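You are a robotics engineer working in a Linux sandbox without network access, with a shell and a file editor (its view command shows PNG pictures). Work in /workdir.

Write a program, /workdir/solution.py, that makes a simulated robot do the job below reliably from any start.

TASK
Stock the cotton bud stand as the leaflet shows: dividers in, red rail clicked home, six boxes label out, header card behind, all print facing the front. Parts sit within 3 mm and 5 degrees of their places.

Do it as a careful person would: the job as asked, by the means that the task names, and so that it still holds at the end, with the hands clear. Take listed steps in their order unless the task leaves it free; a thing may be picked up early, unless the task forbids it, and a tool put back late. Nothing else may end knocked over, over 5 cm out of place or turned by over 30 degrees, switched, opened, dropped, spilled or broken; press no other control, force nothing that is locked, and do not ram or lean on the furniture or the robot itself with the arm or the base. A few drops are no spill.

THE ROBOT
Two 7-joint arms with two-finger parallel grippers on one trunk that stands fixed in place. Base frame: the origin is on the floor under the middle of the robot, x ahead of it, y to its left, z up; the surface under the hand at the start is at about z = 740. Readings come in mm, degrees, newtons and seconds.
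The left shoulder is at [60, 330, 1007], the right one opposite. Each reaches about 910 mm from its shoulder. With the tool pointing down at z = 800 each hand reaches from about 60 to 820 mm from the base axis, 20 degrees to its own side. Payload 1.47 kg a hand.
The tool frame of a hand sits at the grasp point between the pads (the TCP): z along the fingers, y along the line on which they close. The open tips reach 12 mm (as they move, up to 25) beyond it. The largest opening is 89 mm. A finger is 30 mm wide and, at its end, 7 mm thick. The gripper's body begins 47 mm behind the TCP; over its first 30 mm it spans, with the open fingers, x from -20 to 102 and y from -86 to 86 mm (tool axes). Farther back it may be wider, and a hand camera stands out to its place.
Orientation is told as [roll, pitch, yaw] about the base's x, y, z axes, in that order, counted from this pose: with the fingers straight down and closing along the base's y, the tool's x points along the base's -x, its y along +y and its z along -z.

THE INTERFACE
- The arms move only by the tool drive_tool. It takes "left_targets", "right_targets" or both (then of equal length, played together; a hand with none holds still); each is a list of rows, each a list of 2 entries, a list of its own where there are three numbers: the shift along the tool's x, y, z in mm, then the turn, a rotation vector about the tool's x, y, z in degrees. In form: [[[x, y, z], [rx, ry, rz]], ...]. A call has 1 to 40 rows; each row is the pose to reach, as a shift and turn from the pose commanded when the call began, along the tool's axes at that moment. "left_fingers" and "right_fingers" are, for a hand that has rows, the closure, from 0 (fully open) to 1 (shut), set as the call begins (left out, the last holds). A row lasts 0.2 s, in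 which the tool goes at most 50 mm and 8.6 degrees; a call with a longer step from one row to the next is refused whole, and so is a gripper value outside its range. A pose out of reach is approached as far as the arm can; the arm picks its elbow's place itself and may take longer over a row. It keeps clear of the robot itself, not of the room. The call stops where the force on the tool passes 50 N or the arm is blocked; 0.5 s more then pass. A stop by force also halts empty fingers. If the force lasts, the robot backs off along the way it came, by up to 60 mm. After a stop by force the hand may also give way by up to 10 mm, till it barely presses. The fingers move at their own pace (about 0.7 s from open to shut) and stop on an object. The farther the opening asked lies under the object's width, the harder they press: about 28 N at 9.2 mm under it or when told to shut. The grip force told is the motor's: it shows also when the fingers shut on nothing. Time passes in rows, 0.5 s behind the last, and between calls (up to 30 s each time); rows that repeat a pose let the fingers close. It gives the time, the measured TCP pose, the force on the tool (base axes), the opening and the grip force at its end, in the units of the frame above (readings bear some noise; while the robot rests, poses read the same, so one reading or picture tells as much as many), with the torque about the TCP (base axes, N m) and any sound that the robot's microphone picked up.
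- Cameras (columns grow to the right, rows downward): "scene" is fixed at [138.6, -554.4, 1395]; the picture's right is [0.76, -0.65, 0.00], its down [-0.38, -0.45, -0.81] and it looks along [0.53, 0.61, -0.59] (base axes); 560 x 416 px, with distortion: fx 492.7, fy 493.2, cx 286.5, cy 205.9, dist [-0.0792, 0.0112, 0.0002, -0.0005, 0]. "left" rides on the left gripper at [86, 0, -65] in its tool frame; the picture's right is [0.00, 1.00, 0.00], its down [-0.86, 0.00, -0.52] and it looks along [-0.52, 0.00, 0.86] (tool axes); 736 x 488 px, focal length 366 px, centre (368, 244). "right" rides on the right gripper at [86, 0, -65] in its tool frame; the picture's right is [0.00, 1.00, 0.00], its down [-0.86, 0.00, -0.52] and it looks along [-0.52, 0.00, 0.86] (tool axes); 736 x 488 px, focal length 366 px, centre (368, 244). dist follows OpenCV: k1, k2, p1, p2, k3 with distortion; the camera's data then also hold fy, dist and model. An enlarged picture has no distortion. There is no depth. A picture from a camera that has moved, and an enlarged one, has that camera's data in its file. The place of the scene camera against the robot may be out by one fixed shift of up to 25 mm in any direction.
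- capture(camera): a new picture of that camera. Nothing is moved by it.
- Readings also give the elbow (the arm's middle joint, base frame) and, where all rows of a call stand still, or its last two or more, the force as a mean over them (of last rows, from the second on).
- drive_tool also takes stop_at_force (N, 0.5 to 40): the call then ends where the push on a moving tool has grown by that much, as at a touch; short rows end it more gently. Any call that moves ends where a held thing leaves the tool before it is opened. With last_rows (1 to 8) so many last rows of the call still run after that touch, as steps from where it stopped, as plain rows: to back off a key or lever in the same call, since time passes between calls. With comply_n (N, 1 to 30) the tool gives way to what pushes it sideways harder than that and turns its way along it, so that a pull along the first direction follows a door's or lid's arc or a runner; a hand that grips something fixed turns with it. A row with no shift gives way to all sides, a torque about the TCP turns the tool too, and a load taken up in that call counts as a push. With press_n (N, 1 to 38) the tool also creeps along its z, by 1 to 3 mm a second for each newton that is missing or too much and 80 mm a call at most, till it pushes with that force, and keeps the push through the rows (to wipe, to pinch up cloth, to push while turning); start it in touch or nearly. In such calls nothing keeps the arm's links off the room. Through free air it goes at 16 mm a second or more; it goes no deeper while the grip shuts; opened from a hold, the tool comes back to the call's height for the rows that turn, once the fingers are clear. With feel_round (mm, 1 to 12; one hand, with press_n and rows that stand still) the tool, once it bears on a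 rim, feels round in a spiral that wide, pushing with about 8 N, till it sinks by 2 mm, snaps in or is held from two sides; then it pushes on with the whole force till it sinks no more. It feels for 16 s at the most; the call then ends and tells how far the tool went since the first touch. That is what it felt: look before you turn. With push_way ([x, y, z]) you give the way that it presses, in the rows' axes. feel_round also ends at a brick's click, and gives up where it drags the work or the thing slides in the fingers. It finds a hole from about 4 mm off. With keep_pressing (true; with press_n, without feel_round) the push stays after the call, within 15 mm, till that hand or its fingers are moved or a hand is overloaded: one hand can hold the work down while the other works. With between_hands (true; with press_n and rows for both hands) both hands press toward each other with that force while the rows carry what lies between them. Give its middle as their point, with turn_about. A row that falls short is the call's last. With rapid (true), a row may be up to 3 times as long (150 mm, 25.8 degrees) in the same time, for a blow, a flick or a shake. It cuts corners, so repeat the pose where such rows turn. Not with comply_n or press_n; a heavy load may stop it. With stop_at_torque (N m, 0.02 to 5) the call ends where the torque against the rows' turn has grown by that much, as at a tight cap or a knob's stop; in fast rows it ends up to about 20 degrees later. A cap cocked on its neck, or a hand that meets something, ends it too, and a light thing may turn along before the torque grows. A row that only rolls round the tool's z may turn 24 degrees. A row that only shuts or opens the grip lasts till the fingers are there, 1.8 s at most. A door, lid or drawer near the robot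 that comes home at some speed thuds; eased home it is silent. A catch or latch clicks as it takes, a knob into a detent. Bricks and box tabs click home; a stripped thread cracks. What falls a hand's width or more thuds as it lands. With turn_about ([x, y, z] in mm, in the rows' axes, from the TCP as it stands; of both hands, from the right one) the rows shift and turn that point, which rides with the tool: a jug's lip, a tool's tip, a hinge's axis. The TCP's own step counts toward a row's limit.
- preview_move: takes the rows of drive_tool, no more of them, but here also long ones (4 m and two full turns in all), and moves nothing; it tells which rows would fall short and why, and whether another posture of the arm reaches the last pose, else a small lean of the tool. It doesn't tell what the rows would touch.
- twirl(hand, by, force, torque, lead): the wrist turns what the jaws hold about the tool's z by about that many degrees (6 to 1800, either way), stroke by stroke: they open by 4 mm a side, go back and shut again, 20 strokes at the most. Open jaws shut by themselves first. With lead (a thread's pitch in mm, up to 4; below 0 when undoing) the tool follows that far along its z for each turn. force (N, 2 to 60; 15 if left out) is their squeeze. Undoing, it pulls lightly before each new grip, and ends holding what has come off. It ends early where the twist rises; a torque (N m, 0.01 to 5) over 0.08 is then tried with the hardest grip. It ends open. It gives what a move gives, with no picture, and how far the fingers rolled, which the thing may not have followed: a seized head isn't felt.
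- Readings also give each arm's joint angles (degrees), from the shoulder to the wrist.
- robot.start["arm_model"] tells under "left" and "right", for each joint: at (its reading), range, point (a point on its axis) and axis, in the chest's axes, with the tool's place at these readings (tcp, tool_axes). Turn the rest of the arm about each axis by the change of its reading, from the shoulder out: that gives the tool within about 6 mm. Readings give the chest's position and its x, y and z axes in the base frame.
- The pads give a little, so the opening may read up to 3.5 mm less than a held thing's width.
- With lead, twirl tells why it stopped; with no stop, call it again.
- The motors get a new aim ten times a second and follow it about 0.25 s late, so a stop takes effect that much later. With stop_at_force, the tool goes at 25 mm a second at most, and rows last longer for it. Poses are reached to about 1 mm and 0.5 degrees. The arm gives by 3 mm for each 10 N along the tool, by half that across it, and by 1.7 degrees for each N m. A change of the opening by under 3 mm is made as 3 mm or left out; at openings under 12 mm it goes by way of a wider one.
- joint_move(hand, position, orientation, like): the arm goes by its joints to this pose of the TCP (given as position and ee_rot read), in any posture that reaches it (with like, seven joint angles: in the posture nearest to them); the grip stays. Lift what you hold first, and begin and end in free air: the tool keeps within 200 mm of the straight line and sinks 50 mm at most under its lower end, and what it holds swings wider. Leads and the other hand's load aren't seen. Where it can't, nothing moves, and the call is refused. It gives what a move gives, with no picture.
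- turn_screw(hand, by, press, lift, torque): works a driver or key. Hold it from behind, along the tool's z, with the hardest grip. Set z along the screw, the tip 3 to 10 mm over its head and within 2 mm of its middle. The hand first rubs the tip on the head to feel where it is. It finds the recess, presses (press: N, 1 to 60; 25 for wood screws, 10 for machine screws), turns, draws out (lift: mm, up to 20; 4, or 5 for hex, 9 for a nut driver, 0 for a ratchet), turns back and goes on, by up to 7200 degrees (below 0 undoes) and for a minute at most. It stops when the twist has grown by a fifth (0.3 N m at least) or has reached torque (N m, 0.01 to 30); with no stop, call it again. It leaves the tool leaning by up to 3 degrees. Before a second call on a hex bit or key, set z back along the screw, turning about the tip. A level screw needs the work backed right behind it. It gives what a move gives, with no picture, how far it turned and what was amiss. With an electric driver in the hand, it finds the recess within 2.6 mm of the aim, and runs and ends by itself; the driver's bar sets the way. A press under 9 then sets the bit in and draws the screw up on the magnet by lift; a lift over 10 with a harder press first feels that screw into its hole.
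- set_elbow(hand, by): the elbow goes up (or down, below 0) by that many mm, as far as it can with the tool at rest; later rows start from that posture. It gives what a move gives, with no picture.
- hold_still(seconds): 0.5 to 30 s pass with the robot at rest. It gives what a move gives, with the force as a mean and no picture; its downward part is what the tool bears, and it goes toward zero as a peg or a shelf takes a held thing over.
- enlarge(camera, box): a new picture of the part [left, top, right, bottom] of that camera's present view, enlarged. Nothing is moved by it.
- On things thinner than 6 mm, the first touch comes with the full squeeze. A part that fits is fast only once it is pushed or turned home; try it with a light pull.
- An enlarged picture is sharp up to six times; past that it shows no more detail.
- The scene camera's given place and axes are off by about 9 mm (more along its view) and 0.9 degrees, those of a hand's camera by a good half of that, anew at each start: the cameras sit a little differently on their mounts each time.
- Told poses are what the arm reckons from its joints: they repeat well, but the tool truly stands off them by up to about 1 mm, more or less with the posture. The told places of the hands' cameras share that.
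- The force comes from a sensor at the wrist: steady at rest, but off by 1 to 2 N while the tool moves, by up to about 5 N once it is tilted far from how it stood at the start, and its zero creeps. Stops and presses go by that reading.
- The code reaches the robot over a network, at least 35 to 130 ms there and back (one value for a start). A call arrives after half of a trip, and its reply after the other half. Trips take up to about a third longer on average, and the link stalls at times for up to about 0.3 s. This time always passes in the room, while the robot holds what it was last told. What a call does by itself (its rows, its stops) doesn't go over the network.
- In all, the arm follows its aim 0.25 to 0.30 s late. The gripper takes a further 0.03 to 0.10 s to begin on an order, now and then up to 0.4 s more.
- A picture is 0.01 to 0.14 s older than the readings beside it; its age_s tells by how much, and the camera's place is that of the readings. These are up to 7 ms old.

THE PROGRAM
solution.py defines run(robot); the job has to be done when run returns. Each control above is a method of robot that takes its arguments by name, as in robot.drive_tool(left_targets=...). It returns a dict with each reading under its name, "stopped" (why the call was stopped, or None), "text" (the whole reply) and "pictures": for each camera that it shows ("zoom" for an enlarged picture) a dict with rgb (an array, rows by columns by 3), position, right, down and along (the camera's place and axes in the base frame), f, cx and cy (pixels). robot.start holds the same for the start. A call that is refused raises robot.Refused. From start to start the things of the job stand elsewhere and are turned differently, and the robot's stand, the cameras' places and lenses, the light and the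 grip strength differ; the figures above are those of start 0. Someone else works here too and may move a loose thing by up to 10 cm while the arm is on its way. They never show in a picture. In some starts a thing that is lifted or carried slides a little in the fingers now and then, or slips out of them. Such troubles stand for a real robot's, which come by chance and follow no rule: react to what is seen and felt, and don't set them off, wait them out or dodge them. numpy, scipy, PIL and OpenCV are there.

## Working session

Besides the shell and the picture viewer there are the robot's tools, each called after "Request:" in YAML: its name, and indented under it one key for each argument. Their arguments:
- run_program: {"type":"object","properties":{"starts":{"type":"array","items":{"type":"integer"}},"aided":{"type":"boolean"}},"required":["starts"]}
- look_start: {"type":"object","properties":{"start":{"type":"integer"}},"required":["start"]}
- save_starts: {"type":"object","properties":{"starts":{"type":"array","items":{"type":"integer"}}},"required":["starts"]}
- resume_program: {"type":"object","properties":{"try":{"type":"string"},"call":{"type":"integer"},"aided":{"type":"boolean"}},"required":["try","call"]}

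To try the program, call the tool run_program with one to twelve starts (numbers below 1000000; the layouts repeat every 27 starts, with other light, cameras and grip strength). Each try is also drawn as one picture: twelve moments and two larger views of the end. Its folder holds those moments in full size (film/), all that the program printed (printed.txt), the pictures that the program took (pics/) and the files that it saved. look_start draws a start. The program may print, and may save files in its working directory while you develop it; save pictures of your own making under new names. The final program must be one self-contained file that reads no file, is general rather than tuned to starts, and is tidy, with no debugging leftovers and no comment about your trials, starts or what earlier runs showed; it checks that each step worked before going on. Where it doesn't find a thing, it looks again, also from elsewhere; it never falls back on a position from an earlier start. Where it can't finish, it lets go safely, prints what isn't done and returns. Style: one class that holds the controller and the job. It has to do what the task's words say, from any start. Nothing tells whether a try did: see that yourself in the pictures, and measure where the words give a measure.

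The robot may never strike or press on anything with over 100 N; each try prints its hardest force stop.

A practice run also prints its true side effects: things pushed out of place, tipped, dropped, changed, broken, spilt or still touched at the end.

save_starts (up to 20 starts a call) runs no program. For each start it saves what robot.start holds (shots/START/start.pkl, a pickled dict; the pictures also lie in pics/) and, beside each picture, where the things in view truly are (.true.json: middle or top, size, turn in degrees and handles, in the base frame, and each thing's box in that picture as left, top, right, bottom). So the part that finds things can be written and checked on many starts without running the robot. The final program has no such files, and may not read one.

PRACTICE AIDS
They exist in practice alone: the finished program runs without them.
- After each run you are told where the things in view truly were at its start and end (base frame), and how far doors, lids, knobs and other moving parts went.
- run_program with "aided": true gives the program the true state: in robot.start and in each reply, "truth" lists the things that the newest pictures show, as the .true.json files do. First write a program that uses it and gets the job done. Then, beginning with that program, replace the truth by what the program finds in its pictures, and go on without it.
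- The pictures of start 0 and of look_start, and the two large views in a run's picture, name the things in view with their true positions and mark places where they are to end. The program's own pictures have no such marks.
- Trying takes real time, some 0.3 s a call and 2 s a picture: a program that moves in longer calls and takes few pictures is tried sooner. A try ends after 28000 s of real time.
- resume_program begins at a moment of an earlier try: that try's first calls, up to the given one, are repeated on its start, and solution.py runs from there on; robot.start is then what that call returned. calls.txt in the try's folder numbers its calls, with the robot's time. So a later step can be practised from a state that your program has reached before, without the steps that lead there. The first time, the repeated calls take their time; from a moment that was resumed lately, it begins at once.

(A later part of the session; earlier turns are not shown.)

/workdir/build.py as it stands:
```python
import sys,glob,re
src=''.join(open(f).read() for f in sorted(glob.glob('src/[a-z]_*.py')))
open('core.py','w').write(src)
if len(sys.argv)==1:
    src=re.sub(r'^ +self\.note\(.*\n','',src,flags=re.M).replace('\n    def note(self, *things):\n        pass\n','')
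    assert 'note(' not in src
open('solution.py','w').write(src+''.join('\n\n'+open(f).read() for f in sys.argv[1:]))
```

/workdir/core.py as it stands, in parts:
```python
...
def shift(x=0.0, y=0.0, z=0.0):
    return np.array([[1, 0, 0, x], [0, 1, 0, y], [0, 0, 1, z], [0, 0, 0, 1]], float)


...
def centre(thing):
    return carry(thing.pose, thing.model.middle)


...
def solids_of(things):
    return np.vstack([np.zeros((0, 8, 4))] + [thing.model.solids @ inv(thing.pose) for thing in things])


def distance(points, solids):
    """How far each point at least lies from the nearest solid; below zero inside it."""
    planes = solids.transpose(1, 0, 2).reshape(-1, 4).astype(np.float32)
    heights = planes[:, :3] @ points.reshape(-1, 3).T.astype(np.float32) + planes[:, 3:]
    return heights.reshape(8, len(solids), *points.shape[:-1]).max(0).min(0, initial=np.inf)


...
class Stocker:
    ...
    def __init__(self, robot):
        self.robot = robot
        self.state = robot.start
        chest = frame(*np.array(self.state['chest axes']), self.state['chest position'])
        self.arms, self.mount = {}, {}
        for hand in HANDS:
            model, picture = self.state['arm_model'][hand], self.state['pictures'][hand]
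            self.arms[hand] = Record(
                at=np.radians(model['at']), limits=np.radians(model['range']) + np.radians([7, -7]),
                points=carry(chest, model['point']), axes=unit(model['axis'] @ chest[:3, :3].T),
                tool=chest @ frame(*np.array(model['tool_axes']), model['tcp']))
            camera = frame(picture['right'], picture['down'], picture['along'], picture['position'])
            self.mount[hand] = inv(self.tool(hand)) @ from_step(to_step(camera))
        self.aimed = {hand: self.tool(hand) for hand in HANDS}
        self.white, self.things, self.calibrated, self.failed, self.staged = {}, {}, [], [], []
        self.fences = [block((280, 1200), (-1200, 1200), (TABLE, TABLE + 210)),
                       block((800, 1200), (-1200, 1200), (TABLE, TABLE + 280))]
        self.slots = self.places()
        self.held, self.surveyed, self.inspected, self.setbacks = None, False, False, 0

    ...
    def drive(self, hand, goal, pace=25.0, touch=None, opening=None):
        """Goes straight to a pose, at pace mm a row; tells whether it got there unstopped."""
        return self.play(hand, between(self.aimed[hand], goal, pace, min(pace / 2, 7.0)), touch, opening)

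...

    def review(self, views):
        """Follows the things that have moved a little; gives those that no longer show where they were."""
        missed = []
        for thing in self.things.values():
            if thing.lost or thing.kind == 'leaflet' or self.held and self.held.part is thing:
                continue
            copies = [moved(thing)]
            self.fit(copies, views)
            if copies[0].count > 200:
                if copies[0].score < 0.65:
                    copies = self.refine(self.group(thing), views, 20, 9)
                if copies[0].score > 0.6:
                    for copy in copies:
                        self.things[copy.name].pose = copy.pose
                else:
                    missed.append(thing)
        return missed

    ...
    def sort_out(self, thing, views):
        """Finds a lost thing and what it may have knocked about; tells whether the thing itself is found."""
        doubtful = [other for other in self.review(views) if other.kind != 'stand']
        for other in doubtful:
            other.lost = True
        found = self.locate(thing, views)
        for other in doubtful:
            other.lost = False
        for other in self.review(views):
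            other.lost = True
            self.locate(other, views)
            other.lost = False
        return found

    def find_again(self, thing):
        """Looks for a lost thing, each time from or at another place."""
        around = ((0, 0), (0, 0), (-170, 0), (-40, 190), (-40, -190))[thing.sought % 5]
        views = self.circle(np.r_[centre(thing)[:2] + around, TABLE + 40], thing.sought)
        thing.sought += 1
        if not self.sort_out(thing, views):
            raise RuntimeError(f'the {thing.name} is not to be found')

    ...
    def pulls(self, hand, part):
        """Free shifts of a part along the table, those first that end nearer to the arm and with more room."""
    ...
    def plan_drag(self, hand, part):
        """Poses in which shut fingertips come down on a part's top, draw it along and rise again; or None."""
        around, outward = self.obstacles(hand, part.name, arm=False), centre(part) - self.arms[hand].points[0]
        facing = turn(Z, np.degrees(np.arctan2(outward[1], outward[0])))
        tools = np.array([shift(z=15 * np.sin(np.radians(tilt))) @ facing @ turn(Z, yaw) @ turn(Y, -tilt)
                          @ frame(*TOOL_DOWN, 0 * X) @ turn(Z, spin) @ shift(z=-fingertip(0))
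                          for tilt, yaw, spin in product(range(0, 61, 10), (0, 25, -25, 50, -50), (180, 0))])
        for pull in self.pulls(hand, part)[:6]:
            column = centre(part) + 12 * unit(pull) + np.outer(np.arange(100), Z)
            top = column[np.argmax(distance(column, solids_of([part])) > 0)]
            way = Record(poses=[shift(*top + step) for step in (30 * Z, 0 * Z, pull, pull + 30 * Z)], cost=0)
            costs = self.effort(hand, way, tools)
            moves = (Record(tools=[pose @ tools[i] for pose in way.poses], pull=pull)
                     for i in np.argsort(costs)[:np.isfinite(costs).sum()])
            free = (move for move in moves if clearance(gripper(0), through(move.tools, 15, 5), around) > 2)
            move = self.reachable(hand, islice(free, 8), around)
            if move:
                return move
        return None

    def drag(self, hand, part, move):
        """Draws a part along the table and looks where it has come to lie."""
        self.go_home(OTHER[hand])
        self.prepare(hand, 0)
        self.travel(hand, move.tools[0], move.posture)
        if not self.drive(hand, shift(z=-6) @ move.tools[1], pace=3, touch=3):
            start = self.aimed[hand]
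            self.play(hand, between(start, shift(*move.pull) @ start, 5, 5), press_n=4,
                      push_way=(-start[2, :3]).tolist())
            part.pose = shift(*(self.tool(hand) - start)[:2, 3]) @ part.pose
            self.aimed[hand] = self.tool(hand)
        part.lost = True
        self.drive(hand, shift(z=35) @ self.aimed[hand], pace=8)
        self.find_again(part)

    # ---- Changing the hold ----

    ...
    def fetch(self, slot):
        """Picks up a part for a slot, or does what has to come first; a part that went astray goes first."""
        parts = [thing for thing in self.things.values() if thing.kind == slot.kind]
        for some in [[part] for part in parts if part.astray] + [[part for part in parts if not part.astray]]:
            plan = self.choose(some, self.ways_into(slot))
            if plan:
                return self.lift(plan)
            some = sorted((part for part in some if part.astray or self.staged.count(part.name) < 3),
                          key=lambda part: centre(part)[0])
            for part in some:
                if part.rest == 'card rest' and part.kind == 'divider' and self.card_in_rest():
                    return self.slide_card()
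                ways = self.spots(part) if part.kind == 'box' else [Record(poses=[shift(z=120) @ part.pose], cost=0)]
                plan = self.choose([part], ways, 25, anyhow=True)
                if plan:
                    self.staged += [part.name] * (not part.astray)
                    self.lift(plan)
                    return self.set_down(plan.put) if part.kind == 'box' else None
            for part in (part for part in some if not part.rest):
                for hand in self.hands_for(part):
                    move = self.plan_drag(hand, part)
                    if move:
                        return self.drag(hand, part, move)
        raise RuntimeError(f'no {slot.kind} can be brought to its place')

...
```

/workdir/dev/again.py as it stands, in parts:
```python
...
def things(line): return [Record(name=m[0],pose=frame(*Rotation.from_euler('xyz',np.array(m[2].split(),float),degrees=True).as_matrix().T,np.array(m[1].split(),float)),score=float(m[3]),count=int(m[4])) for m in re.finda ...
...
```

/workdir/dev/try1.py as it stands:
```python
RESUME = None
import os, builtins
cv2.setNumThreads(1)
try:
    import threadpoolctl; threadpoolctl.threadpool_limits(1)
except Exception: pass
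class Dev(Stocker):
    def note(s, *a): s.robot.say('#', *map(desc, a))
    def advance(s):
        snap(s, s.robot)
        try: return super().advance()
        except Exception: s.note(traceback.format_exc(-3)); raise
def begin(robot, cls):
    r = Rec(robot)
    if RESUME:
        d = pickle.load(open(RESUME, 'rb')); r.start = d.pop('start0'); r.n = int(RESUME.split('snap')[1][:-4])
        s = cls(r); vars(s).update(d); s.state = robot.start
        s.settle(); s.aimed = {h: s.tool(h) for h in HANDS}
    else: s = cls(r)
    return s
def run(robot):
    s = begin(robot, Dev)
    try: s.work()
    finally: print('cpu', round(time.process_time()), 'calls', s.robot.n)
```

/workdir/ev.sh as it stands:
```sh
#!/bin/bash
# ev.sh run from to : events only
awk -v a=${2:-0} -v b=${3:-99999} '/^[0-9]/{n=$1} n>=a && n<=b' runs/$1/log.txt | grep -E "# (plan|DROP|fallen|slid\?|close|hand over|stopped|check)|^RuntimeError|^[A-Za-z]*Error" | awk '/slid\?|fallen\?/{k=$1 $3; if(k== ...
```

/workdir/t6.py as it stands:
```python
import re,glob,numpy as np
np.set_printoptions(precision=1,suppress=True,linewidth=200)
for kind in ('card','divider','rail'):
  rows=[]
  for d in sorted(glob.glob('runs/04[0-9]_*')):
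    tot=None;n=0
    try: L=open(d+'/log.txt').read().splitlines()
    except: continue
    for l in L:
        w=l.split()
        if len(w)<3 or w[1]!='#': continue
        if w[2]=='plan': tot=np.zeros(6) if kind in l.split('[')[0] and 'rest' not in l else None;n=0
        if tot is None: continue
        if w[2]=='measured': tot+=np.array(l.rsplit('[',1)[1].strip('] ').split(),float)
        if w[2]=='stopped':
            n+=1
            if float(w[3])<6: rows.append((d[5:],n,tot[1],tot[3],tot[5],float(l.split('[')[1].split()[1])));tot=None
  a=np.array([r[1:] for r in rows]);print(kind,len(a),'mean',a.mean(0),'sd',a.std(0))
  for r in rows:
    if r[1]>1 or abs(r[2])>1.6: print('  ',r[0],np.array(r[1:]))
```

```bash
cd /workdir && python - <<'E'
from dev.sub import *
sub('g','''    def review(self, views):
        """Follows the things that have moved a little; gives those that no longer show where they were."""
        missed = []
        for thing in self.things.values():
            if thing.lost or thing.kind == 'leaflet' or self.held and self.held.part is thing:
                continue
''','''    def review(self, views, place):
        """Follows the things near a place that have moved a little; gives those that no longer show there."""
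        missed = []
        for thing in self.things.values():
            if (thing.lost or thing.kind == 'leaflet' or self.held and self.held.part is thing
                    or distance(place, solids_of([thing])) > 200):
                continue
''')
sub('g',"for other in self.review(views) if other.kind","for other in self.review(views, centre(thing)) if other.kind")
sub('g',"for other in self.review(views):","for other in self.review(views, centre(thing)):")
sub('g',"for pull in self.pulls(hand, part)[:6]:","for pull in self.pulls(hand, part)[4 * self.stuck:][:6]:")
sub('g','''        """Draws a part along the table and looks where it has come to lie."""
''','''        """Draws a part along the table, harder if it stuck before, and looks where it has come to lie."""
        first = centre(part)
''')
sub('g',"press_n=4,\n","press_n=4 + 2 * self.stuck,\n")
sub('g','''        self.drive(hand, shift(z=35) @ self.aimed[hand], pace=8)
        self.find_again(part)
''','''        self.drive(hand, shift(z=35) @ self.aimed[hand], pace=8)
        self.find_again(part)
        self.stuck = self.stuck + 1 if np.linalg.norm(centre(part) - first) < 10 else 0
''')
sub('b',"self.held, self.surveyed, self.inspected, self.setbacks = None, False, False, 0","self.held, self.surveyed, self.inspected, self.setbacks, self.stuck = None, False, False, 0, 0")
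sub('h',"for part in (part for part in some if not part.rest):","for part in (part for part in some if not part.rest and part.kind != 'card' and self.stuck < 6):")
E
python build.py dev/rec.py dev/try1.py; awk 'length>120' core.py
```

```text
(no output)
```

Request:
run_program:
  starts: [121,122,123,124,125,126,127,128,129,130,131,132]
  aided: true

```text
start 121: the program ran to its end; ended at 1105 s after 608 calls; force stops 0; side effects: none; picture: runs/048_start121/film.png
truly, at the start (base frame, mm): cotton bud stand middle [681.0, 16.0, 780.0], turned -90.0 degrees; lane divider middle [576.0, 372.0, 798.0], turned -10.0 degrees; lane divider middle [591.0, -419.0, 798.0], turned 18.0 degrees; header card middle [583.0, 412.0, 841.0], turned -10.0 degrees; new bud box middle [410.0, 158.0, 778.0], turned -75.0 degrees; new bud box middle [601.0, 262.0, 778.0], turned 98.0 degrees; new bud box middle [754.0, 303.0, 778.0], turned -109.0 degrees; new bud box middle [438.0, -286.0, 778.0], turned 9.0 degrees; new bud box middle [608.0, -270.0, 778.0], turned -101.0 degrees; new bud box middle [763.0, -283.0, 778.0], turned -111.0 degrees; price rail middle [516.0, -31.0, 761.0], turned -86.0 degrees; rail rest middle [516.0, -31.0, 747.0], turned -86.0 degrees; divider rest middle [591.0, -419.0, 755.0], turned 18.0 degrees; almond tester middle [520.0, -535.0, 792.0], turned -10.0 degrees
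truly, at the end (base frame, mm): cotton bud stand middle [676.0, 15.0, 780.0], turned -88.0 degrees; lane divider middle [673.0, 72.0, 799.0], turned 2.0 degrees; lane divider middle [677.0, -42.0, 799.0], turned 2.0 degrees; header card middle [746.0, 18.0, 871.0], turned -88.0 degrees; new bud box middle [702.0, 16.0, 844.0], turned -88.0 degrees; new bud box middle [627.0, 128.0, 796.0], turned -88.0 degrees; new bud box middle [698.0, 130.0, 844.0], turned -88.0 degrees; new bud box middle [631.0, 14.0, 796.0], turned -88.0 degrees; new bud box middle [706.0, -99.0, 844.0], turned -88.0 degrees; new bud box middle [635.0, -101.0, 796.0], turned -88.0 degrees; price rail middle [606.0, 13.0, 762.0], turned -88.0 degrees; almond tester middle [520.0, -535.0, 792.0], turned -10.0 degrees; card rest middle [580.0, 391.0, 755.0], turned -10.0 degrees
Setback: the rail slipped out of the fingers.
Setback: the rail is not to be found.
Setback: the rail is not to be found.
Setback: the box 2 slipped out of the fingers.
Setback: the box 1 is not where it was.
The stand is stocked.
cpu 166 calls 608

start 122: the program ran to its end; ended at 976 s after 537 calls; force stops 0; side effects: none; picture: runs/048_start122/film.png
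truly, at the start (base frame, mm): cotton bud stand middle [704.0, 151.0, 780.0], turned -92.0 degrees; lane divider middle [703.0, 557.0, 798.0], turned 26.0 degrees; lane divider middle [717.0, -213.0, 798.0], turned 0.0 degrees; header card middle [685.0, 594.0, 841.0], turned 26.0 degrees; new bud box middle [519.0, 434.0, 778.0], turned -71.0 degrees; new bud box middle [629.0, 416.0, 778.0], turned 118.0 degrees; new bud box middle [715.0, 403.0, 778.0], turned -94.0 degrees; new bud box middle [580.0, -143.0, 778.0], turned 62.0 degrees; new bud box middle [668.0, -118.0, 778.0], turned -93.0 degrees; new bud box middle [830.0, -119.0, 778.0], turned -47.0 degrees; price rail middle [510.0, 141.0, 761.0], turned -82.0 degrees; price card middle [340.0, 830.0, 776.0], turned 180.0 degrees; large wash carton middle [450.0, 828.0, 807.0], turned -96.0 degrees; price card rest middle [340.0, 830.0, 751.0], turned -180.0 degrees; almond tester middle [570.0, -385.0, 792.0], turned -10.0 degrees; rail rest middle [510.0, 141.0, 747.0], turned -82.0 degrees
truly, at the end (base frame, mm): cotton bud stand middle [687.0, 148.0, 780.0], turned -86.0 degrees; lane divider middle [682.0, 205.0, 799.0], turned 4.0 degrees; lane divider middle [689.0, 90.0, 799.0], turned 4.0 degrees; header card middle [757.0, 153.0, 871.0], turned -86.0 degrees; new bud box middle [712.0, 150.0, 844.0], turned -85.0 degrees; new bud box middle [703.0, 265.0, 844.0], turned -86.0 degrees; new bud box middle [720.0, 36.0, 844.0], turned -86.0 degrees; new bud box middle [642.0, 144.0, 796.0], turned -86.0 degrees; new bud box middle [635.0, 259.0, 796.0], turned -87.0 degrees; new bud box middle [652.0, 30.0, 796.0], turned -86.0 degrees; price rail middle [617.0, 142.0, 762.0], turned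 -86.0 degrees; almond tester middle [570.0, -385.0, 792.0], turned -10.0 degrees
Setback: the left divider is not where it was.
Setback: the box 5 is not where it was.
Setback: the box 3 slipped out of the fingers.
The stand is stocked.
cpu 117 calls 537

start 123: the program ran to its end; ended at 848 s after 481 calls; force stops 0; side effects: none; picture: runs/048_start123/film.png
truly, at the start (base frame, mm): cotton bud stand middle [739.0, -6.0, 780.0], turned -94.0 degrees; lane divider middle [674.0, 416.0, 798.0], turned -19.0 degrees; lane divider middle [696.0, -410.0, 798.0], turned -5.0 degrees; header card middle [687.0, 455.0, 841.0], turned -19.0 degrees; new bud box middle [447.0, 241.0, 778.0], turned -88.0 degrees; new bud box middle [581.0, 288.0, 778.0], turned 84.0 degrees; new bud box middle [687.0, 275.0, 778.0], turned -123.0 degrees; new bud box middle [538.0, -301.0, 778.0], turned 105.0 degrees; new bud box middle [646.0, -306.0, 778.0], turned -94.0 degrees; new bud box middle [741.0, -288.0, 778.0], turned -78.0 degrees; price rail middle [535.0, 13.0, 761.0], turned -81.0 degrees; rail rest middle [535.0, 13.0, 747.0], turned -81.0 degrees
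truly, at the end (base frame, mm): cotton bud stand middle [704.0, -13.0, 780.0], turned -82.0 degrees; lane divider middle [694.0, 44.0, 799.0], turned 8.0 degrees; lane divider middle [709.0, -70.0, 799.0], turned 8.0 degrees; header card middle [774.0, -3.0, 871.0], turned -82.0 degrees; new bud box middle [727.0, -9.0, 844.0], turned -81.0 degrees; new bud box middle [642.0, 95.0, 796.0], turned -82.0 degrees; new bud box middle [712.0, 105.0, 844.0], turned -81.0 degrees; new bud box middle [676.0, -133.0, 796.0], turned -82.0 degrees; new bud box middle [660.0, -21.0, 796.0], turned -82.0 degrees; new bud box middle [744.0, -123.0, 844.0], turned -82.0 degrees; price rail middle [634.0, -23.0, 762.0], turned -82.0 degrees
Setback: the box 6 slipped out of the fingers.
The stand is stocked.
cpu 112 calls 481

start 124: the program ran to its end; ended at 793 s after 406 calls; force stops 0; side effects: none; picture: runs/048_start124/film.png
truly, at the start (base frame, mm): cotton bud stand middle [642.0, 100.0, 780.0], turned -90.0 degrees; lane divider middle [543.0, 482.0, 798.0], turned -3.0 degrees; lane divider middle [709.0, -327.0, 798.0], turned 11.0 degrees; header card middle [545.0, 523.0, 841.0], turned -3.0 degrees; new bud box middle [495.0, 381.0, 778.0], turned -78.0 degrees; new bud box middle [593.0, 378.0, 778.0], turned 85.0 degrees; new bud box middle [774.0, 380.0, 778.0], turned -138.0 degrees; new bud box middle [466.0, -148.0, 778.0], turned 77.0 degrees; new bud box middle [563.0, -201.0, 778.0], turned -104.0 degrees; new bud box middle [694.0, -183.0, 778.0], turned -55.0 degrees; price rail middle [457.0, 106.0, 761.0], turned -102.0 degrees; card rest middle [544.0, 502.0, 755.0], turned -3.0 degrees; rail rest middle [457.0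, 106.0, 747.0], turned -102.0 degrees; almond tester middle [520.0, -435.0, 792.0], turned -10.0 degrees; wild fig tester middle [605.0, -425.0, 792.0], turned -78.0 degrees; divider rest middle [709.0, -327.0, 755.0], turned 11.0 degrees
truly, at the end (base frame, mm): cotton bud stand middle [642.0, 100.0, 780.0], turned -90.0 degrees; lane divider middle [641.0, 157.0, 799.0], turned 0.0 degrees; lane divider middle [641.0, 43.0, 799.0], turned 0.0 degrees; header card middle [716.0, 101.0, 871.0], turned -90.0 degrees; new bud box middle [668.0, 101.0, 844.0], turned -90.0 degrees; new bud box middle [667.0, 216.0, 844.0], turned -90.0 degrees; new bud box middle [599.0, 216.0, 796.0], turned -90.0 degrees; new bud box middle [597.0, -15.0, 796.0], turned -90.0 degrees; new bud box middle [668.0, -15.0, 844.0], turned -90.0 degrees; new bud box middle [598.0, 101.0, 796.0], turned -90.0 degrees; price rail middle [572.0, 100.0, 762.0], turned -90.0 degrees; almond tester middle [520.0, -435.0, 792.0], turned -10.0 degrees; wild fig tester middle [605.0, -425.0, 792.0], turned -78.0 degrees
The stand is stocked.
cpu 157 calls 406

start 125: the program ran to its end; ended at 972 s after 495 calls; force stops 0; side effects: none; picture: runs/048_start125/film.png
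truly, at the start (base frame, mm): cotton bud stand middle [660.0, -8.0, 780.0], turned -89.0 degrees; lane divider middle [638.0, 414.0, 798.0], turned -29.0 degrees; lane divider middle [591.0, -385.0, 798.0], turned -2.0 degrees; header card middle [657.0, 449.0, 841.0], turned -29.0 degrees; new bud box middle [519.0, 272.0, 778.0], turned -105.0 degrees; new bud box middle [635.0, 264.0, 778.0], turned 96.0 degrees; new bud box middle [742.0, 248.0, 778.0], turned -96.0 degrees; new bud box middle [512.0, -245.0, 778.0], turned 113.0 degrees; new bud box middle [625.0, -265.0, 778.0], turned -90.0 degrees; new bud box middle [751.0, -311.0, 778.0], turned 36.0 degrees; price rail middle [455.0, 19.0, 761.0], turned -67.0 degrees; almond ticket middle [480.0, -685.0, 771.0], turned -90.0 degrees; almond tester middle [520.0, -535.0, 792.0], turned -10.0 degrees; wild fig ticket middle [480.0, -760.0, 771.0], turned -90.0 degrees; rail rest middle [455.0, 19.0, 747.0], turned -67.0 degrees; ticket rest middle [480.0, -760.0, 751.0], turned -90.0 degrees
truly, at the end (base frame, mm): cotton bud stand middle [660.0, -8.0, 780.0], turned -89.0 degrees; lane divider middle [659.0, 49.0, 798.0], turned 1.0 degrees; lane divider middle [660.0, -65.0, 799.0], turned 1.0 degrees; header card middle [730.0, -7.0, 871.0], turned -89.0 degrees; new bud box middle [617.0, -8.0, 796.0], turned -89.0 degrees; new bud box middle [614.0, 107.0, 796.0], turned -89.0 degrees; new bud box middle [683.0, 107.0, 844.0], turned -90.0 degrees; new bud box middle [687.0, -124.0, 844.0], turned -89.0 degrees; new bud box middle [685.0, -8.0, 844.0], turned -89.0 degrees; new bud box middle [618.0, -123.0, 796.0], turned -89.0 degrees; price rail middle [590.0, -9.0, 762.0], turned -90.0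 degrees; almond tester middle [520.0, -535.0, 792.0], turned -10.0 degrees
Setback: the left divider is not where it was.
Setback: the left divider slipped out of the fingers.
The stand is stocked.
cpu 157 calls 495

start 126: the program ran to its end; ended at 965 s after 519 calls; force stops 0; side effects: none; picture: runs/048_start126/film.png
truly, at the start (base frame, mm): cotton bud stand middle [672.0, 44.0, 780.0], turned -89.0 degrees; lane divider middle [687.0, 461.0, 798.0], turned 11.0 degrees; lane divider middle [716.0, -351.0, 798.0], turned -20.0 degrees; header card middle [679.0, 501.0, 841.0], turned 11.0 degrees; new bud box middle [470.0, 319.0, 778.0], turned -103.0 degrees; new bud box middle [562.0, 306.0, 778.0], turned 100.0 degrees; new bud box middle [812.0, 284.0, 778.0], turned -90.0 degrees; new bud box middle [456.0, -219.0, 778.0], turned 99.0 degrees; new bud box middle [587.0, -232.0, 778.0], turned -89.0 degrees; new bud box middle [711.0, -213.0, 778.0], turned -84.0 degrees; price rail middle [516.0, 39.0, 761.0], turned -99.0 degrees; rail rest middle [516.0, 39.0, 747.0], turned -99.0 degrees
truly, at the end (base frame, mm): cotton bud stand middle [671.0, 44.0, 780.0], turned -89.0 degrees; lane divider middle [669.0, 101.0, 799.0], turned 1.0 degrees; lane divider middle [671.0, -13.0, 799.0], turned 1.0 degrees; header card middle [741.0, 45.0, 871.0], turned -89.0 degrees; new bud box middle [697.0, 45.0, 844.0], turned -89.0 degrees; new bud box middle [695.0, 159.0, 844.0], turned -89.0 degrees; new bud box middle [628.0, -71.0, 796.0], turned -89.0 degrees; new bud box middle [625.0, 159.0, 796.0], turned -89.0 degrees; new bud box middle [627.0, 44.0, 796.0], turned -89.0 degrees; new bud box middle [698.0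, -70.0, 844.0], turned -89.0 degrees; price rail middle [601.0, 43.0, 762.0], turned -89.0 degrees; almond tester middle [520.0, -485.0, 792.0], turned -10.0 degrees
Setback: the left divider is not where it was.
Setback: the box 1 is not where it was.
Setback: the card is not where it was.
The stand is stocked.
cpu 119 calls 519

start 127: the program ran to its end; ended at 937 s after 503 calls; force stops 0; side effects: none; picture: runs/048_start127/film.png
truly, at the start (base frame, mm): cotton bud stand middle [753.0, 85.0, 780.0], turned -88.0 degrees; lane divider middle [693.0, 503.0, 798.0], turned 13.0 degrees; lane divider middle [583.0, -308.0, 798.0], turned 7.0 degrees; header card middle [684.0, 543.0, 841.0], turned 13.0 degrees; new bud box middle [560.0, 391.0, 778.0], turned -88.0 degrees; new bud box middle [641.0, 381.0, 778.0], turned 100.0 degrees; new bud box middle [724.0, 370.0, 778.0], turned -90.0 degrees; new bud box middle [453.0, -108.0, 778.0], turned 92.0 degrees; new bud box middle [641.0, -182.0, 778.0], turned -77.0 degrees; new bud box middle [757.0, -176.0, 778.0], turned -80.0 degrees; price rail middle [569.0, 95.0, 761.0], turned -74.0 degrees; almond ticket middle [530.0, -585.0, 771.0], turned -90.0 degrees; wild fig ticket middle [530.0, -660.0, 771.0], turned -90.0 degrees; rail rest middle [569.0, 95.0, 747.0], turned -74.0 degrees; ticket rest middle [530.0, -660.0, 751.0], turned -90.0 degrees; almond tester middle [570.0, -435.0, 792.0], turned -10.0 degrees
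truly, at the end (base frame, mm): cotton bud stand middle [726.0, 77.0, 780.0], turned -78.0 degrees; lane divider middle [712.0, 133.0, 799.0], turned 12.0 degrees; lane divider middle [736.0, 21.0, 799.0], turned 13.0 degrees; header card middle [797.0, 93.0, 871.0], turned -78.0 degrees; new bud box middle [750.0, 84.0, 844.0], turned -78.0 degrees; new bud box middle [726.0, 196.0, 844.0], turned -78.0 degrees; new bud box middle [706.0, -45.0, 796.0], turned -78.0 degrees; new bud box middle [682.0, 67.0, 796.0], turned -78.0 degrees; new bud box middle [776.0, -30.0, 844.0], turned -78.0 degrees; new bud box middle [657.0, 181.0, 796.0], turned -78.0 degrees; price rail middle [657.0, 62.0, 762.0], turned -78.0 degrees; almond tester middle [570.0, -435.0, 792.0], turned -10.0 degrees; divider rest middle [583.0, -309.0, 755.0], turned 7.0 degrees
Setback: not all boxes are to be seen.
Setback: the box 4 is not where it was.
The stand is stocked.
cpu 108 calls 503

start 128: the program ran to its end; ended at 763 s after 415 calls; force stops 0; side effects: none; picture: runs/048_start128/film.png
truly, at the start (base frame, mm): cotton bud stand middle [697.0, -3.0, 780.0], turned -84.0 degrees; lane divider middle [602.0, -400.0, 798.0], turned 4.0 degrees; header card middle [675.0, 441.0, 841.0], turned 15.0 degrees; new bud box middle [477.0, 271.0, 778.0], turned -99.0 degrees; new bud box middle [616.0, 278.0, 778.0], turned 108.0 degrees; new bud box middle [756.0, 275.0, 778.0], turned -109.0 degrees; new bud box middle [522.0, -250.0, 778.0], turned 80.0 degrees; new bud box middle [615.0, -285.0, 778.0], turned -97.0 degrees; new bud box middle [706.0, -289.0, 778.0], turned -69.0 degrees; price rail middle [457.0, 19.0, 761.0], turned -90.0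 degrees; large wash carton middle [400.0, 678.0, 807.0], turned -96.0 degrees; small cream carton middle [500.0, 680.0, 785.0], turned -177.0 degrees; bamboo tray middle [394.0, 848.0, 755.0], turned -90.0 degrees; almond ticket middle [480.0, -685.0, 771.0], turned -90.0 degrees; almond tester middle [520.0, -535.0, 792.0], turned -10.0 degrees; wild fig ticket middle [480.0, -760.0, 771.0], turned -90.0 degrees
truly, at the end (base frame, mm): cotton bud stand middle [695.0, -4.0, 780.0], turned -83.0 degrees; lane divider middle [687.0, 53.0, 799.0], turned 7.0 degrees; lane divider middle [701.0, -61.0, 799.0], turned 7.0 degrees; header card middle [768.0, 4.0, 871.0], turned -83.0 degrees; new bud box middle [720.0, -1.0, 844.0], turned -83.0 degrees; new bud box middle [706.0, 113.0, 844.0], turned -83.0 degrees; new bud box middle [667.0, -123.0, 796.0], turned -83.0 degrees; new bud box middle [637.0, 105.0, 796.0], turned -83.0 degrees; new bud box middle [733.0, -115.0, 844.0], turned -83.0 degrees; new bud box middle [651.0, -10.0, 796.0], turned -83.0 degrees; price rail middle [626.0, -12.0, 762.0], turned -83.0 degrees; almond tester middle [520.0, -535.0, 792.0], turned -10.0 degrees
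The stand is stocked.
cpu 100 calls 415

start 129: the program ran to its end; ended at 807 s after 434 calls; force stops 0; side effects: none; picture: runs/048_start129/film.png
truly, at the start (base frame, mm): cotton bud stand middle [706.0, -38.0, 780.0], turned -88.0 degrees; lane divider middle [685.0, 338.0, 798.0], turned -7.0 degrees; lane divider middle [503.0, -418.0, 798.0], turned 4.0 degrees; header card middle [691.0, 379.0, 841.0], turned -7.0 degrees; new bud box middle [494.0, 214.0, 778.0], turned -74.0 degrees; new bud box middle [608.0, 210.0, 778.0], turned 90.0 degrees; new bud box middle [683.0, 233.0, 778.0], turned -84.0 degrees; new bud box middle [438.0, -299.0, 778.0], turned 83.0 degrees; new bud box middle [619.0, -322.0, 778.0], turned -90.0 degrees; new bud box middle [722.0, -283.0, 778.0], turned 37.0 degrees; price rail middle [529.0, -37.0, 761.0], turned -107.0 degrees; large wash carton middle [400.0, 628.0, 807.0], turned -96.0 degrees; small cream carton middle [500.0, 630.0, 785.0], turned -177.0 degrees; bamboo tray middle [393.0, 798.0, 755.0], turned -90.0 degrees; divider rest middle [503.0, -418.0, 755.0], turned 4.0 degrees; leaflet middle [793.0, 840.0, 873.0], turned -90.0 degrees
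truly, at the end (base frame, mm): cotton bud stand middle [701.0, -39.0, 780.0], turned -86.0 degrees; lane divider middle [695.0, 18.0, 799.0], turned 4.0 degrees; lane divider middle [703.0, -97.0, 799.0], turned 4.0 degrees; header card middle [772.0, -35.0, 871.0], turned -86.0 degrees; new bud box middle [657.0, -43.0, 796.0], turned -86.0 degrees; new bud box middle [648.0, 73.0, 796.0], turned -86.0 degrees; new bud box middle [717.0, 77.0, 844.0], turned -86.0 degrees; new bud box middle [663.0, -157.0, 796.0], turned -86.0 degrees; new bud box middle [724.0, -38.0, 844.0], turned -87.0 degrees; new bud box middle [733.0, -152.0, 844.0], turned -86.0 degrees; price rail middle [631.0, -44.0, 762.0], turned -86.0 degrees; divider rest middle [503.0, -418.0, 755.0], turned 3.0 degrees
The stand is stocked.
cpu 111 calls 434

start 130: the program ran to its end; ended at 1013 s after 531 calls; force stops 0; side effects: none; picture: runs/048_start130/film.png
truly, at the start (base frame, mm): cotton bud stand middle [689.0, 96.0, 780.0], turned -87.0 degrees; lane divider middle [735.0, 459.0, 798.0], turned 2.0 degrees; lane divider middle [737.0, -276.0, 798.0], turned 6.0 degrees; header card middle [733.0, 499.0, 841.0], turned 2.0 degrees; new bud box middle [433.0, 285.0, 778.0], turned 82.0 degrees; new bud box middle [668.0, 351.0, 778.0], turned 99.0 degrees; new bud box middle [772.0, 360.0, 778.0], turned -91.0 degrees; new bud box middle [557.0, -161.0, 778.0], turned 79.0 degrees; new bud box middle [640.0, -166.0, 778.0], turned -75.0 degrees; new bud box middle [794.0, -160.0, 778.0], turned -63.0 degrees; price rail middle [526.0, 96.0, 761.0], turned -84.0 degrees; almond ticket middle [530.0, -585.0, 771.0], turned -90.0 degrees; wild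 fig ticket middle [530.0, -660.0, 771.0], turned -90.0 degrees; ticket rest middle [530.0, -660.0, 751.0], turned -90.0 degrees; almond tester middle [570.0, -435.0, 792.0], turned -10.0 degrees; rail rest middle [526.0, 96.0, 747.0], turned -84.0 degrees
truly, at the end (base frame, mm): cotton bud stand middle [687.0, 95.0, 780.0], turned -86.0 degrees; lane divider middle [681.0, 153.0, 798.0], turned 4.0 degrees; lane divider middle [690.0, 38.0, 799.0], turned 4.0 degrees; header card middle [761.0, 101.0, 871.0], turned -86.0 degrees; new bud box middle [712.0, 98.0, 844.0], turned -86.0 degrees; new bud box middle [705.0, 212.0, 844.0], turned -86.0 degrees; new bud box middle [634.0, 207.0, 796.0], turned -86.0 degrees; new bud box middle [642.0, 93.0, 796.0], turned -86.0 degrees; new bud box middle [720.0, -16.0, 844.0], turned -86.0 degrees; new bud box middle [652.0, -23.0, 796.0], turned -86.0 degrees; price rail middle [617.0, 91.0, 762.0], turned -86.0 degrees; almond tester middle [570.0, -435.0, 792.0], turned -10.0 degrees
Setback: the box 2 slipped out of the fingers.
The stand is stocked.
cpu 121 calls 531

start 131: the program ran to its end; ended at 1008 s after 557 calls; force stops 0; side effects: none; picture: runs/048_start131/film.png
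truly, at the start (base frame, mm): cotton bud stand middle [693.0, 108.0, 780.0], turned -92.0 degrees; lane divider middle [768.0, 508.0, 798.0], turned 6.0 degrees; lane divider middle [732.0, -296.0, 798.0], turned -13.0 degrees; header card middle [764.0, 549.0, 841.0], turned 6.0 degrees; new bud box middle [534.0, 370.0, 778.0], turned -69.0 degrees; new bud box middle [624.0, 389.0, 778.0], turned 83.0 degrees; new bud box middle [707.0, 380.0, 778.0], turned -80.0 degrees; new bud box middle [544.0, -191.0, 778.0], turned 56.0 degrees; new bud box middle [658.0, -167.0, 778.0], turned 80.0 degrees; new bud box middle [760.0, -179.0, 778.0], turned -93.0 degrees; price rail middle [518.0, 91.0, 761.0], turned -84.0 degrees; wild fig ticket middle [530.0, -660.0, 771.0], turned -90.0 degrees; almond ticket middle [530.0, -585.0, 771.0], turned -90.0 degrees; ticket rest middle [530.0, -660.0, 751.0], turned -90.0 degrees; tester stand middle [645.0, -660.0, 757.0], turned -90.0 degrees; almond tester middle [570.0, -435.0, 792.0], turned -10.0 degrees
truly, at the end (base frame, mm): cotton bud stand middle [682.0, 105.0, 780.0], turned -88.0 degrees; lane divider middle [679.0, 163.0, 798.0], turned 2.0 degrees; lane divider middle [683.0, 48.0, 798.0], turned 2.0 degrees; header card middle [752.0, 108.0, 871.0], turned -88.0 degrees; new bud box middle [707.0, 106.0, 844.0], turned -88.0 degrees; new bud box middle [712.0, -9.0, 844.0], turned -88.0 degrees; new bud box middle [703.0, 221.0, 844.0], turned -88.0 degrees; new bud box middle [638.0, 104.0, 796.0], turned -88.0 degrees; new bud box middle [641.0, -11.0, 796.0], turned -88.0 degrees; new bud box middle [632.0, 217.0, 796.0], turned -88.0 degrees; price rail middle [612.0, 103.0, 762.0], turned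 -88.0 degrees; almond tester middle [570.0, -435.0, 792.0], turned -10.0 degrees
Setback: the rail does not go in.
Setback: the left hand did not get through.
Setback: the card is not where it was.
The stand is stocked.
cpu 149 calls 557

start 132: the program ran to its end; ended at 813 s after 415 calls; force stops 0; side effects: none; picture: runs/048_start132/film.png
truly, at the start (base frame, mm): cotton bud stand middle [639.0, -57.0, 780.0], turned -87.0 degrees; lane divider middle [643.0, 358.0, 798.0], turned 20.0 degrees; lane divider middle [582.0, -449.0, 798.0], turned 30.0 degrees; header card middle [629.0, 396.0, 841.0], turned 20.0 degrees; new bud box middle [548.0, 234.0, 778.0], turned -94.0 degrees; new bud box middle [624.0, 209.0, 778.0], turned 82.0 degrees; new bud box middle [796.0, 170.0, 778.0], turned -69.0 degrees; new bud box middle [445.0, -301.0, 778.0], turned 72.0 degrees; new bud box middle [578.0, -318.0, 778.0], turned -92.0 degrees; new bud box middle [698.0, -306.0, 778.0], turned -88.0 degrees; price rail middle [484.0, -41.0, 761.0], turned -95.0 degrees; rail rest middle [484.0, -41.0, 747.0], turned -95.0 degrees; divider rest middle [582.0, -449.0, 755.0], turned 30.0 degrees
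truly, at the end (base frame, mm): cotton bud stand middle [639.0, -57.0, 780.0], turned -87.0 degrees; lane divider middle [634.0, 1.0, 799.0], turned 3.0 degrees; lane divider middle [640.0, -114.0, 799.0], turned 3.0 degrees; header card middle [708.0, -54.0, 871.0], turned -87.0 degrees; new bud box middle [659.0, 59.0, 844.0], turned -87.0 degrees; new bud box middle [594.0, -59.0, 796.0], turned -87.0 degrees; new bud box middle [599.0, -173.0, 796.0], turned -87.0 degrees; new bud box middle [588.0, 56.0, 796.0], turned -87.0 degrees; new bud box middle [664.0, -55.0, 844.0], turned -87.0 degrees; new bud box middle [669.0, -171.0, 844.0], turned -87.0 degrees; price rail middle [569.0, -60.0, 762.0], turned -87.0 degrees
The stand is stocked.
cpu 108 calls 415
```

```bash
cd /workdir && export OMP_NUM_THREADS=1 OPENBLAS_NUM_THREADS=1; cat dev/final.py; python -m dev.final $(cd runs; ls -d 048_*) 2>&1 | tail -14 | cut -c1-220; python t6.py | grep -v "04[0-7]_"
```

```text
"""python -m dev.final runs... : last true offsets (stand frame) of the parts from their places"""
from dev.off import *
for d in sys.argv[1:]:
    C=calls(d);T=[c[2]['truth'] for c in C[1:] if isinstance(c[2],dict) and c[2].get('truth')]
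    if not T: continue
    T=T[-1];st=[t for t in T if 'stand' in t['name']][0];S=shift(*st['centre'][:2],740)@turn(Z,st['yaw']);out=[]
    P=[(sl.kind,carry(sl.place,SHAPES[sl.kind].corners).min(0)/2+carry(sl.place,SHAPES[sl.kind].corners).max(0)/2) for sl in Stocker.places()]
    for kind,p in P:
        c=[(carry(inv(S),t['centre'])-p,t) for t in T if kind in t['name']]
        if not c: out.append('?');continue
        o,t=min(c,key=lambda e:np.linalg.norm(e[0]));out.append(f"{kind[0]}({o[0]:.0f},{o[1]:.0f},{o[2]:.0f}"+(f" t{t['tilt']}" if t['tilt'] else '')+')')
    print(d.split('start')[1],' '.join(out).replace('-0','0'))
Traceback (most recent call last):
  File "/workdir/dev/final.py", line 4, in <module>
    C=calls(d);T=[c[2]['truth'] for c in C[1:] if isinstance(c[2],dict) and c[2].get('truth')]
  File "/workdir/dev/off.py", line 5, in calls
    f=open(d+'/calls.pkl','rb');out=[]
FileNotFoundError: [Errno 2] No such file or directory: '048_start121/calls.pkl'
card 59 mean [ 1.5  0.9  0.2 -0.2  0.7] sd [2.1 1.2 0.4 0.1 0.9]
divider 134 mean [ 1.   0.  -0.  -0.  -0.1] sd [0.1 0.4 0.2 0.2 0.4]
rail 62 mean [1.1 0.2 0.4 0.  0.3] sd [0.8 0.2 0.3 0.1 0.4]
   048_start126 [2.  0.5 0.9 0.1 0.4]
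   048_start131 [ 7.   0.2  0.2 -0.1  0.4]
```

```bash
cd /workdir && W=170 ./ev.sh 048_start131 100 260 | head -24; for r in 122 125 126; do echo == $r; grep -B6 -m1 "left divider is not where" runs/048_start$r/log.txt >/dev/null; W=330 ./ev.sh 048_start$r 60 150 | grep -B1 -A1 -m1 '!!'; grep -m1 "# slid " runs/048_start$r/log.txt | cut -c1-200; done
```

```text
102 # plan left divider left 3.01 34 4 [-28.85 0. 64.08 173.87 0. 46.59]
108 # close look [left divider [768.7 508.6 745.7] [0.1 -0. 5.7] s=0.89 n=86] [card rest [766.3 528.3 740.1] [0.1 0. 5.8] s=0.85 n=29] [card [871.8 559.2 772.5] [-0.2 -14
132 # stopped 0.35 [0.34 0.12 0.36 -0.24 -0.03 -0.11]
137 # check [left divider [693.4 166.6 746.4] [-0.2 -0. -1.6] s=0.91 n=157] [0.02 -0.04 0.43 -0.23 0.01 -0.06] 0.0
137 # plan rail left 1.98 15 6 [0. 0. 41.72 180. 0. 0. ]
143 # close look [rail [519.1 91.8 744.7] [-0. 0. -83.6] s=0.94 n=81] [rail rest [519. 92.5 739.5] [0. 0.1 -83.7] s=0.89 n=41]
167 # stopped 20.89 [5.45 1.02 22.38 0.02 -3.68 0.21]
179 # stopped 20.73 [4.85 -2.79 22.17 0.16 -3.34 -0.44]
191 # stopped 21.26 [5.38 2.48 22.75 0.06 -3.64 0.26]
203 # stopped 20.99 [5.23 -3.82 22.47 0.42 -3.42 -0.62]
215 # stopped 21.69 [5.47 2.69 23.22 -0.21 -3.76 0.31]
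227 # stopped 21.11 [5. -2.78 22.58 0.19 -3.33 -0.42]
!! the rail does not go in
!! the left hand did not get through
== 122
108 # close look [left divider [703.2 555.8 745.8] [-2.2 0. 26. ] s=0.30 n=79] [card rest [694.4 573.8 740.1] [0.1 0.1 26. ] s=0.85 n=29] [card [783.7 639.4 770.7] [-1.1 -15.1 25.9] s=0.73 n=21]
!! the left divider is not where it was
134 # slid? [left divider [703.2 555.8 745.5] [-0.2 0.1 25.9] s=0.93 n=482] [card rest [694.3 573.8 739.4] [-0. -0. 26.] s=0.87 n=522] [card [781.9 640.8 770.8] [-0. -14.7 25.9] s=0.91 n=484]
101 # slid [card [781.8 640.6 770.9] [  0.  -14.7  26. ] s=0.90 n=64] [ 0.29  0.21 -0.8  -0.03 -0.23  0.15]
== 125
104 # close look [left divider [634.6 412.2 746. ] [-2.3 -0. -29. ] s=0.25 n=75] [card rest [645.6 428.9 739.9] [0.1 -0.1 -28.9] s=0.84 n=27] [card [747.8 395.3 771.4] [-0.1 -15.1 -28.9] s=0.12 n=21]
!! the left divider is not where it was
131 # slid? [left divider [636.7 411.2 745.7] [-0. -0. -28.9] s=0.96 n=566] [card rest [646.1 428.9 739.5] [0.1 -0.1 -28.8] s=0.83 n=578] [card [750.8 396.4 770.9] [-0.2 -14.6 -28.9] s=0.93 n=475]
98 # slid [card [751.8 398.4 769.7] [ -0.4 -14.5 -28.8] s=0.89 n=61] [-0.07  2.82 -2.14 -0.51 -0.03 -0.01]
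== 126
107 # close look [left divider [687.4 459.4 745.6] [-2.1 -0. 11.6] s=0.26 n=87] [card rest [682.8 478.7 740. ] [0.1 -0. 11.6] s=0.86 n=32] [card [785.2 520.2 771.5] [-1.3 -15.5 11.5] s=0.74 n=22]
!! the left divider is not where it was
132 # slid? [left divider [687.3 458.8 745.3] [-0.4 0. 11.5] s=0.96 n=497] [card rest [682.8 478.7 739.1] [0.1 -0.1 11.7] s=0.87 n=530] [card [783.8 522. 770.5] [-0. -14.6 11.6] s=0.94 n=453]
101 # slid [card [783.5 522.3 771.8] [ -0.5 -14.4  12. ] s=0.85 n=48] [-0.13  1.01  0.06 -0.45  0.13  0.55]
```

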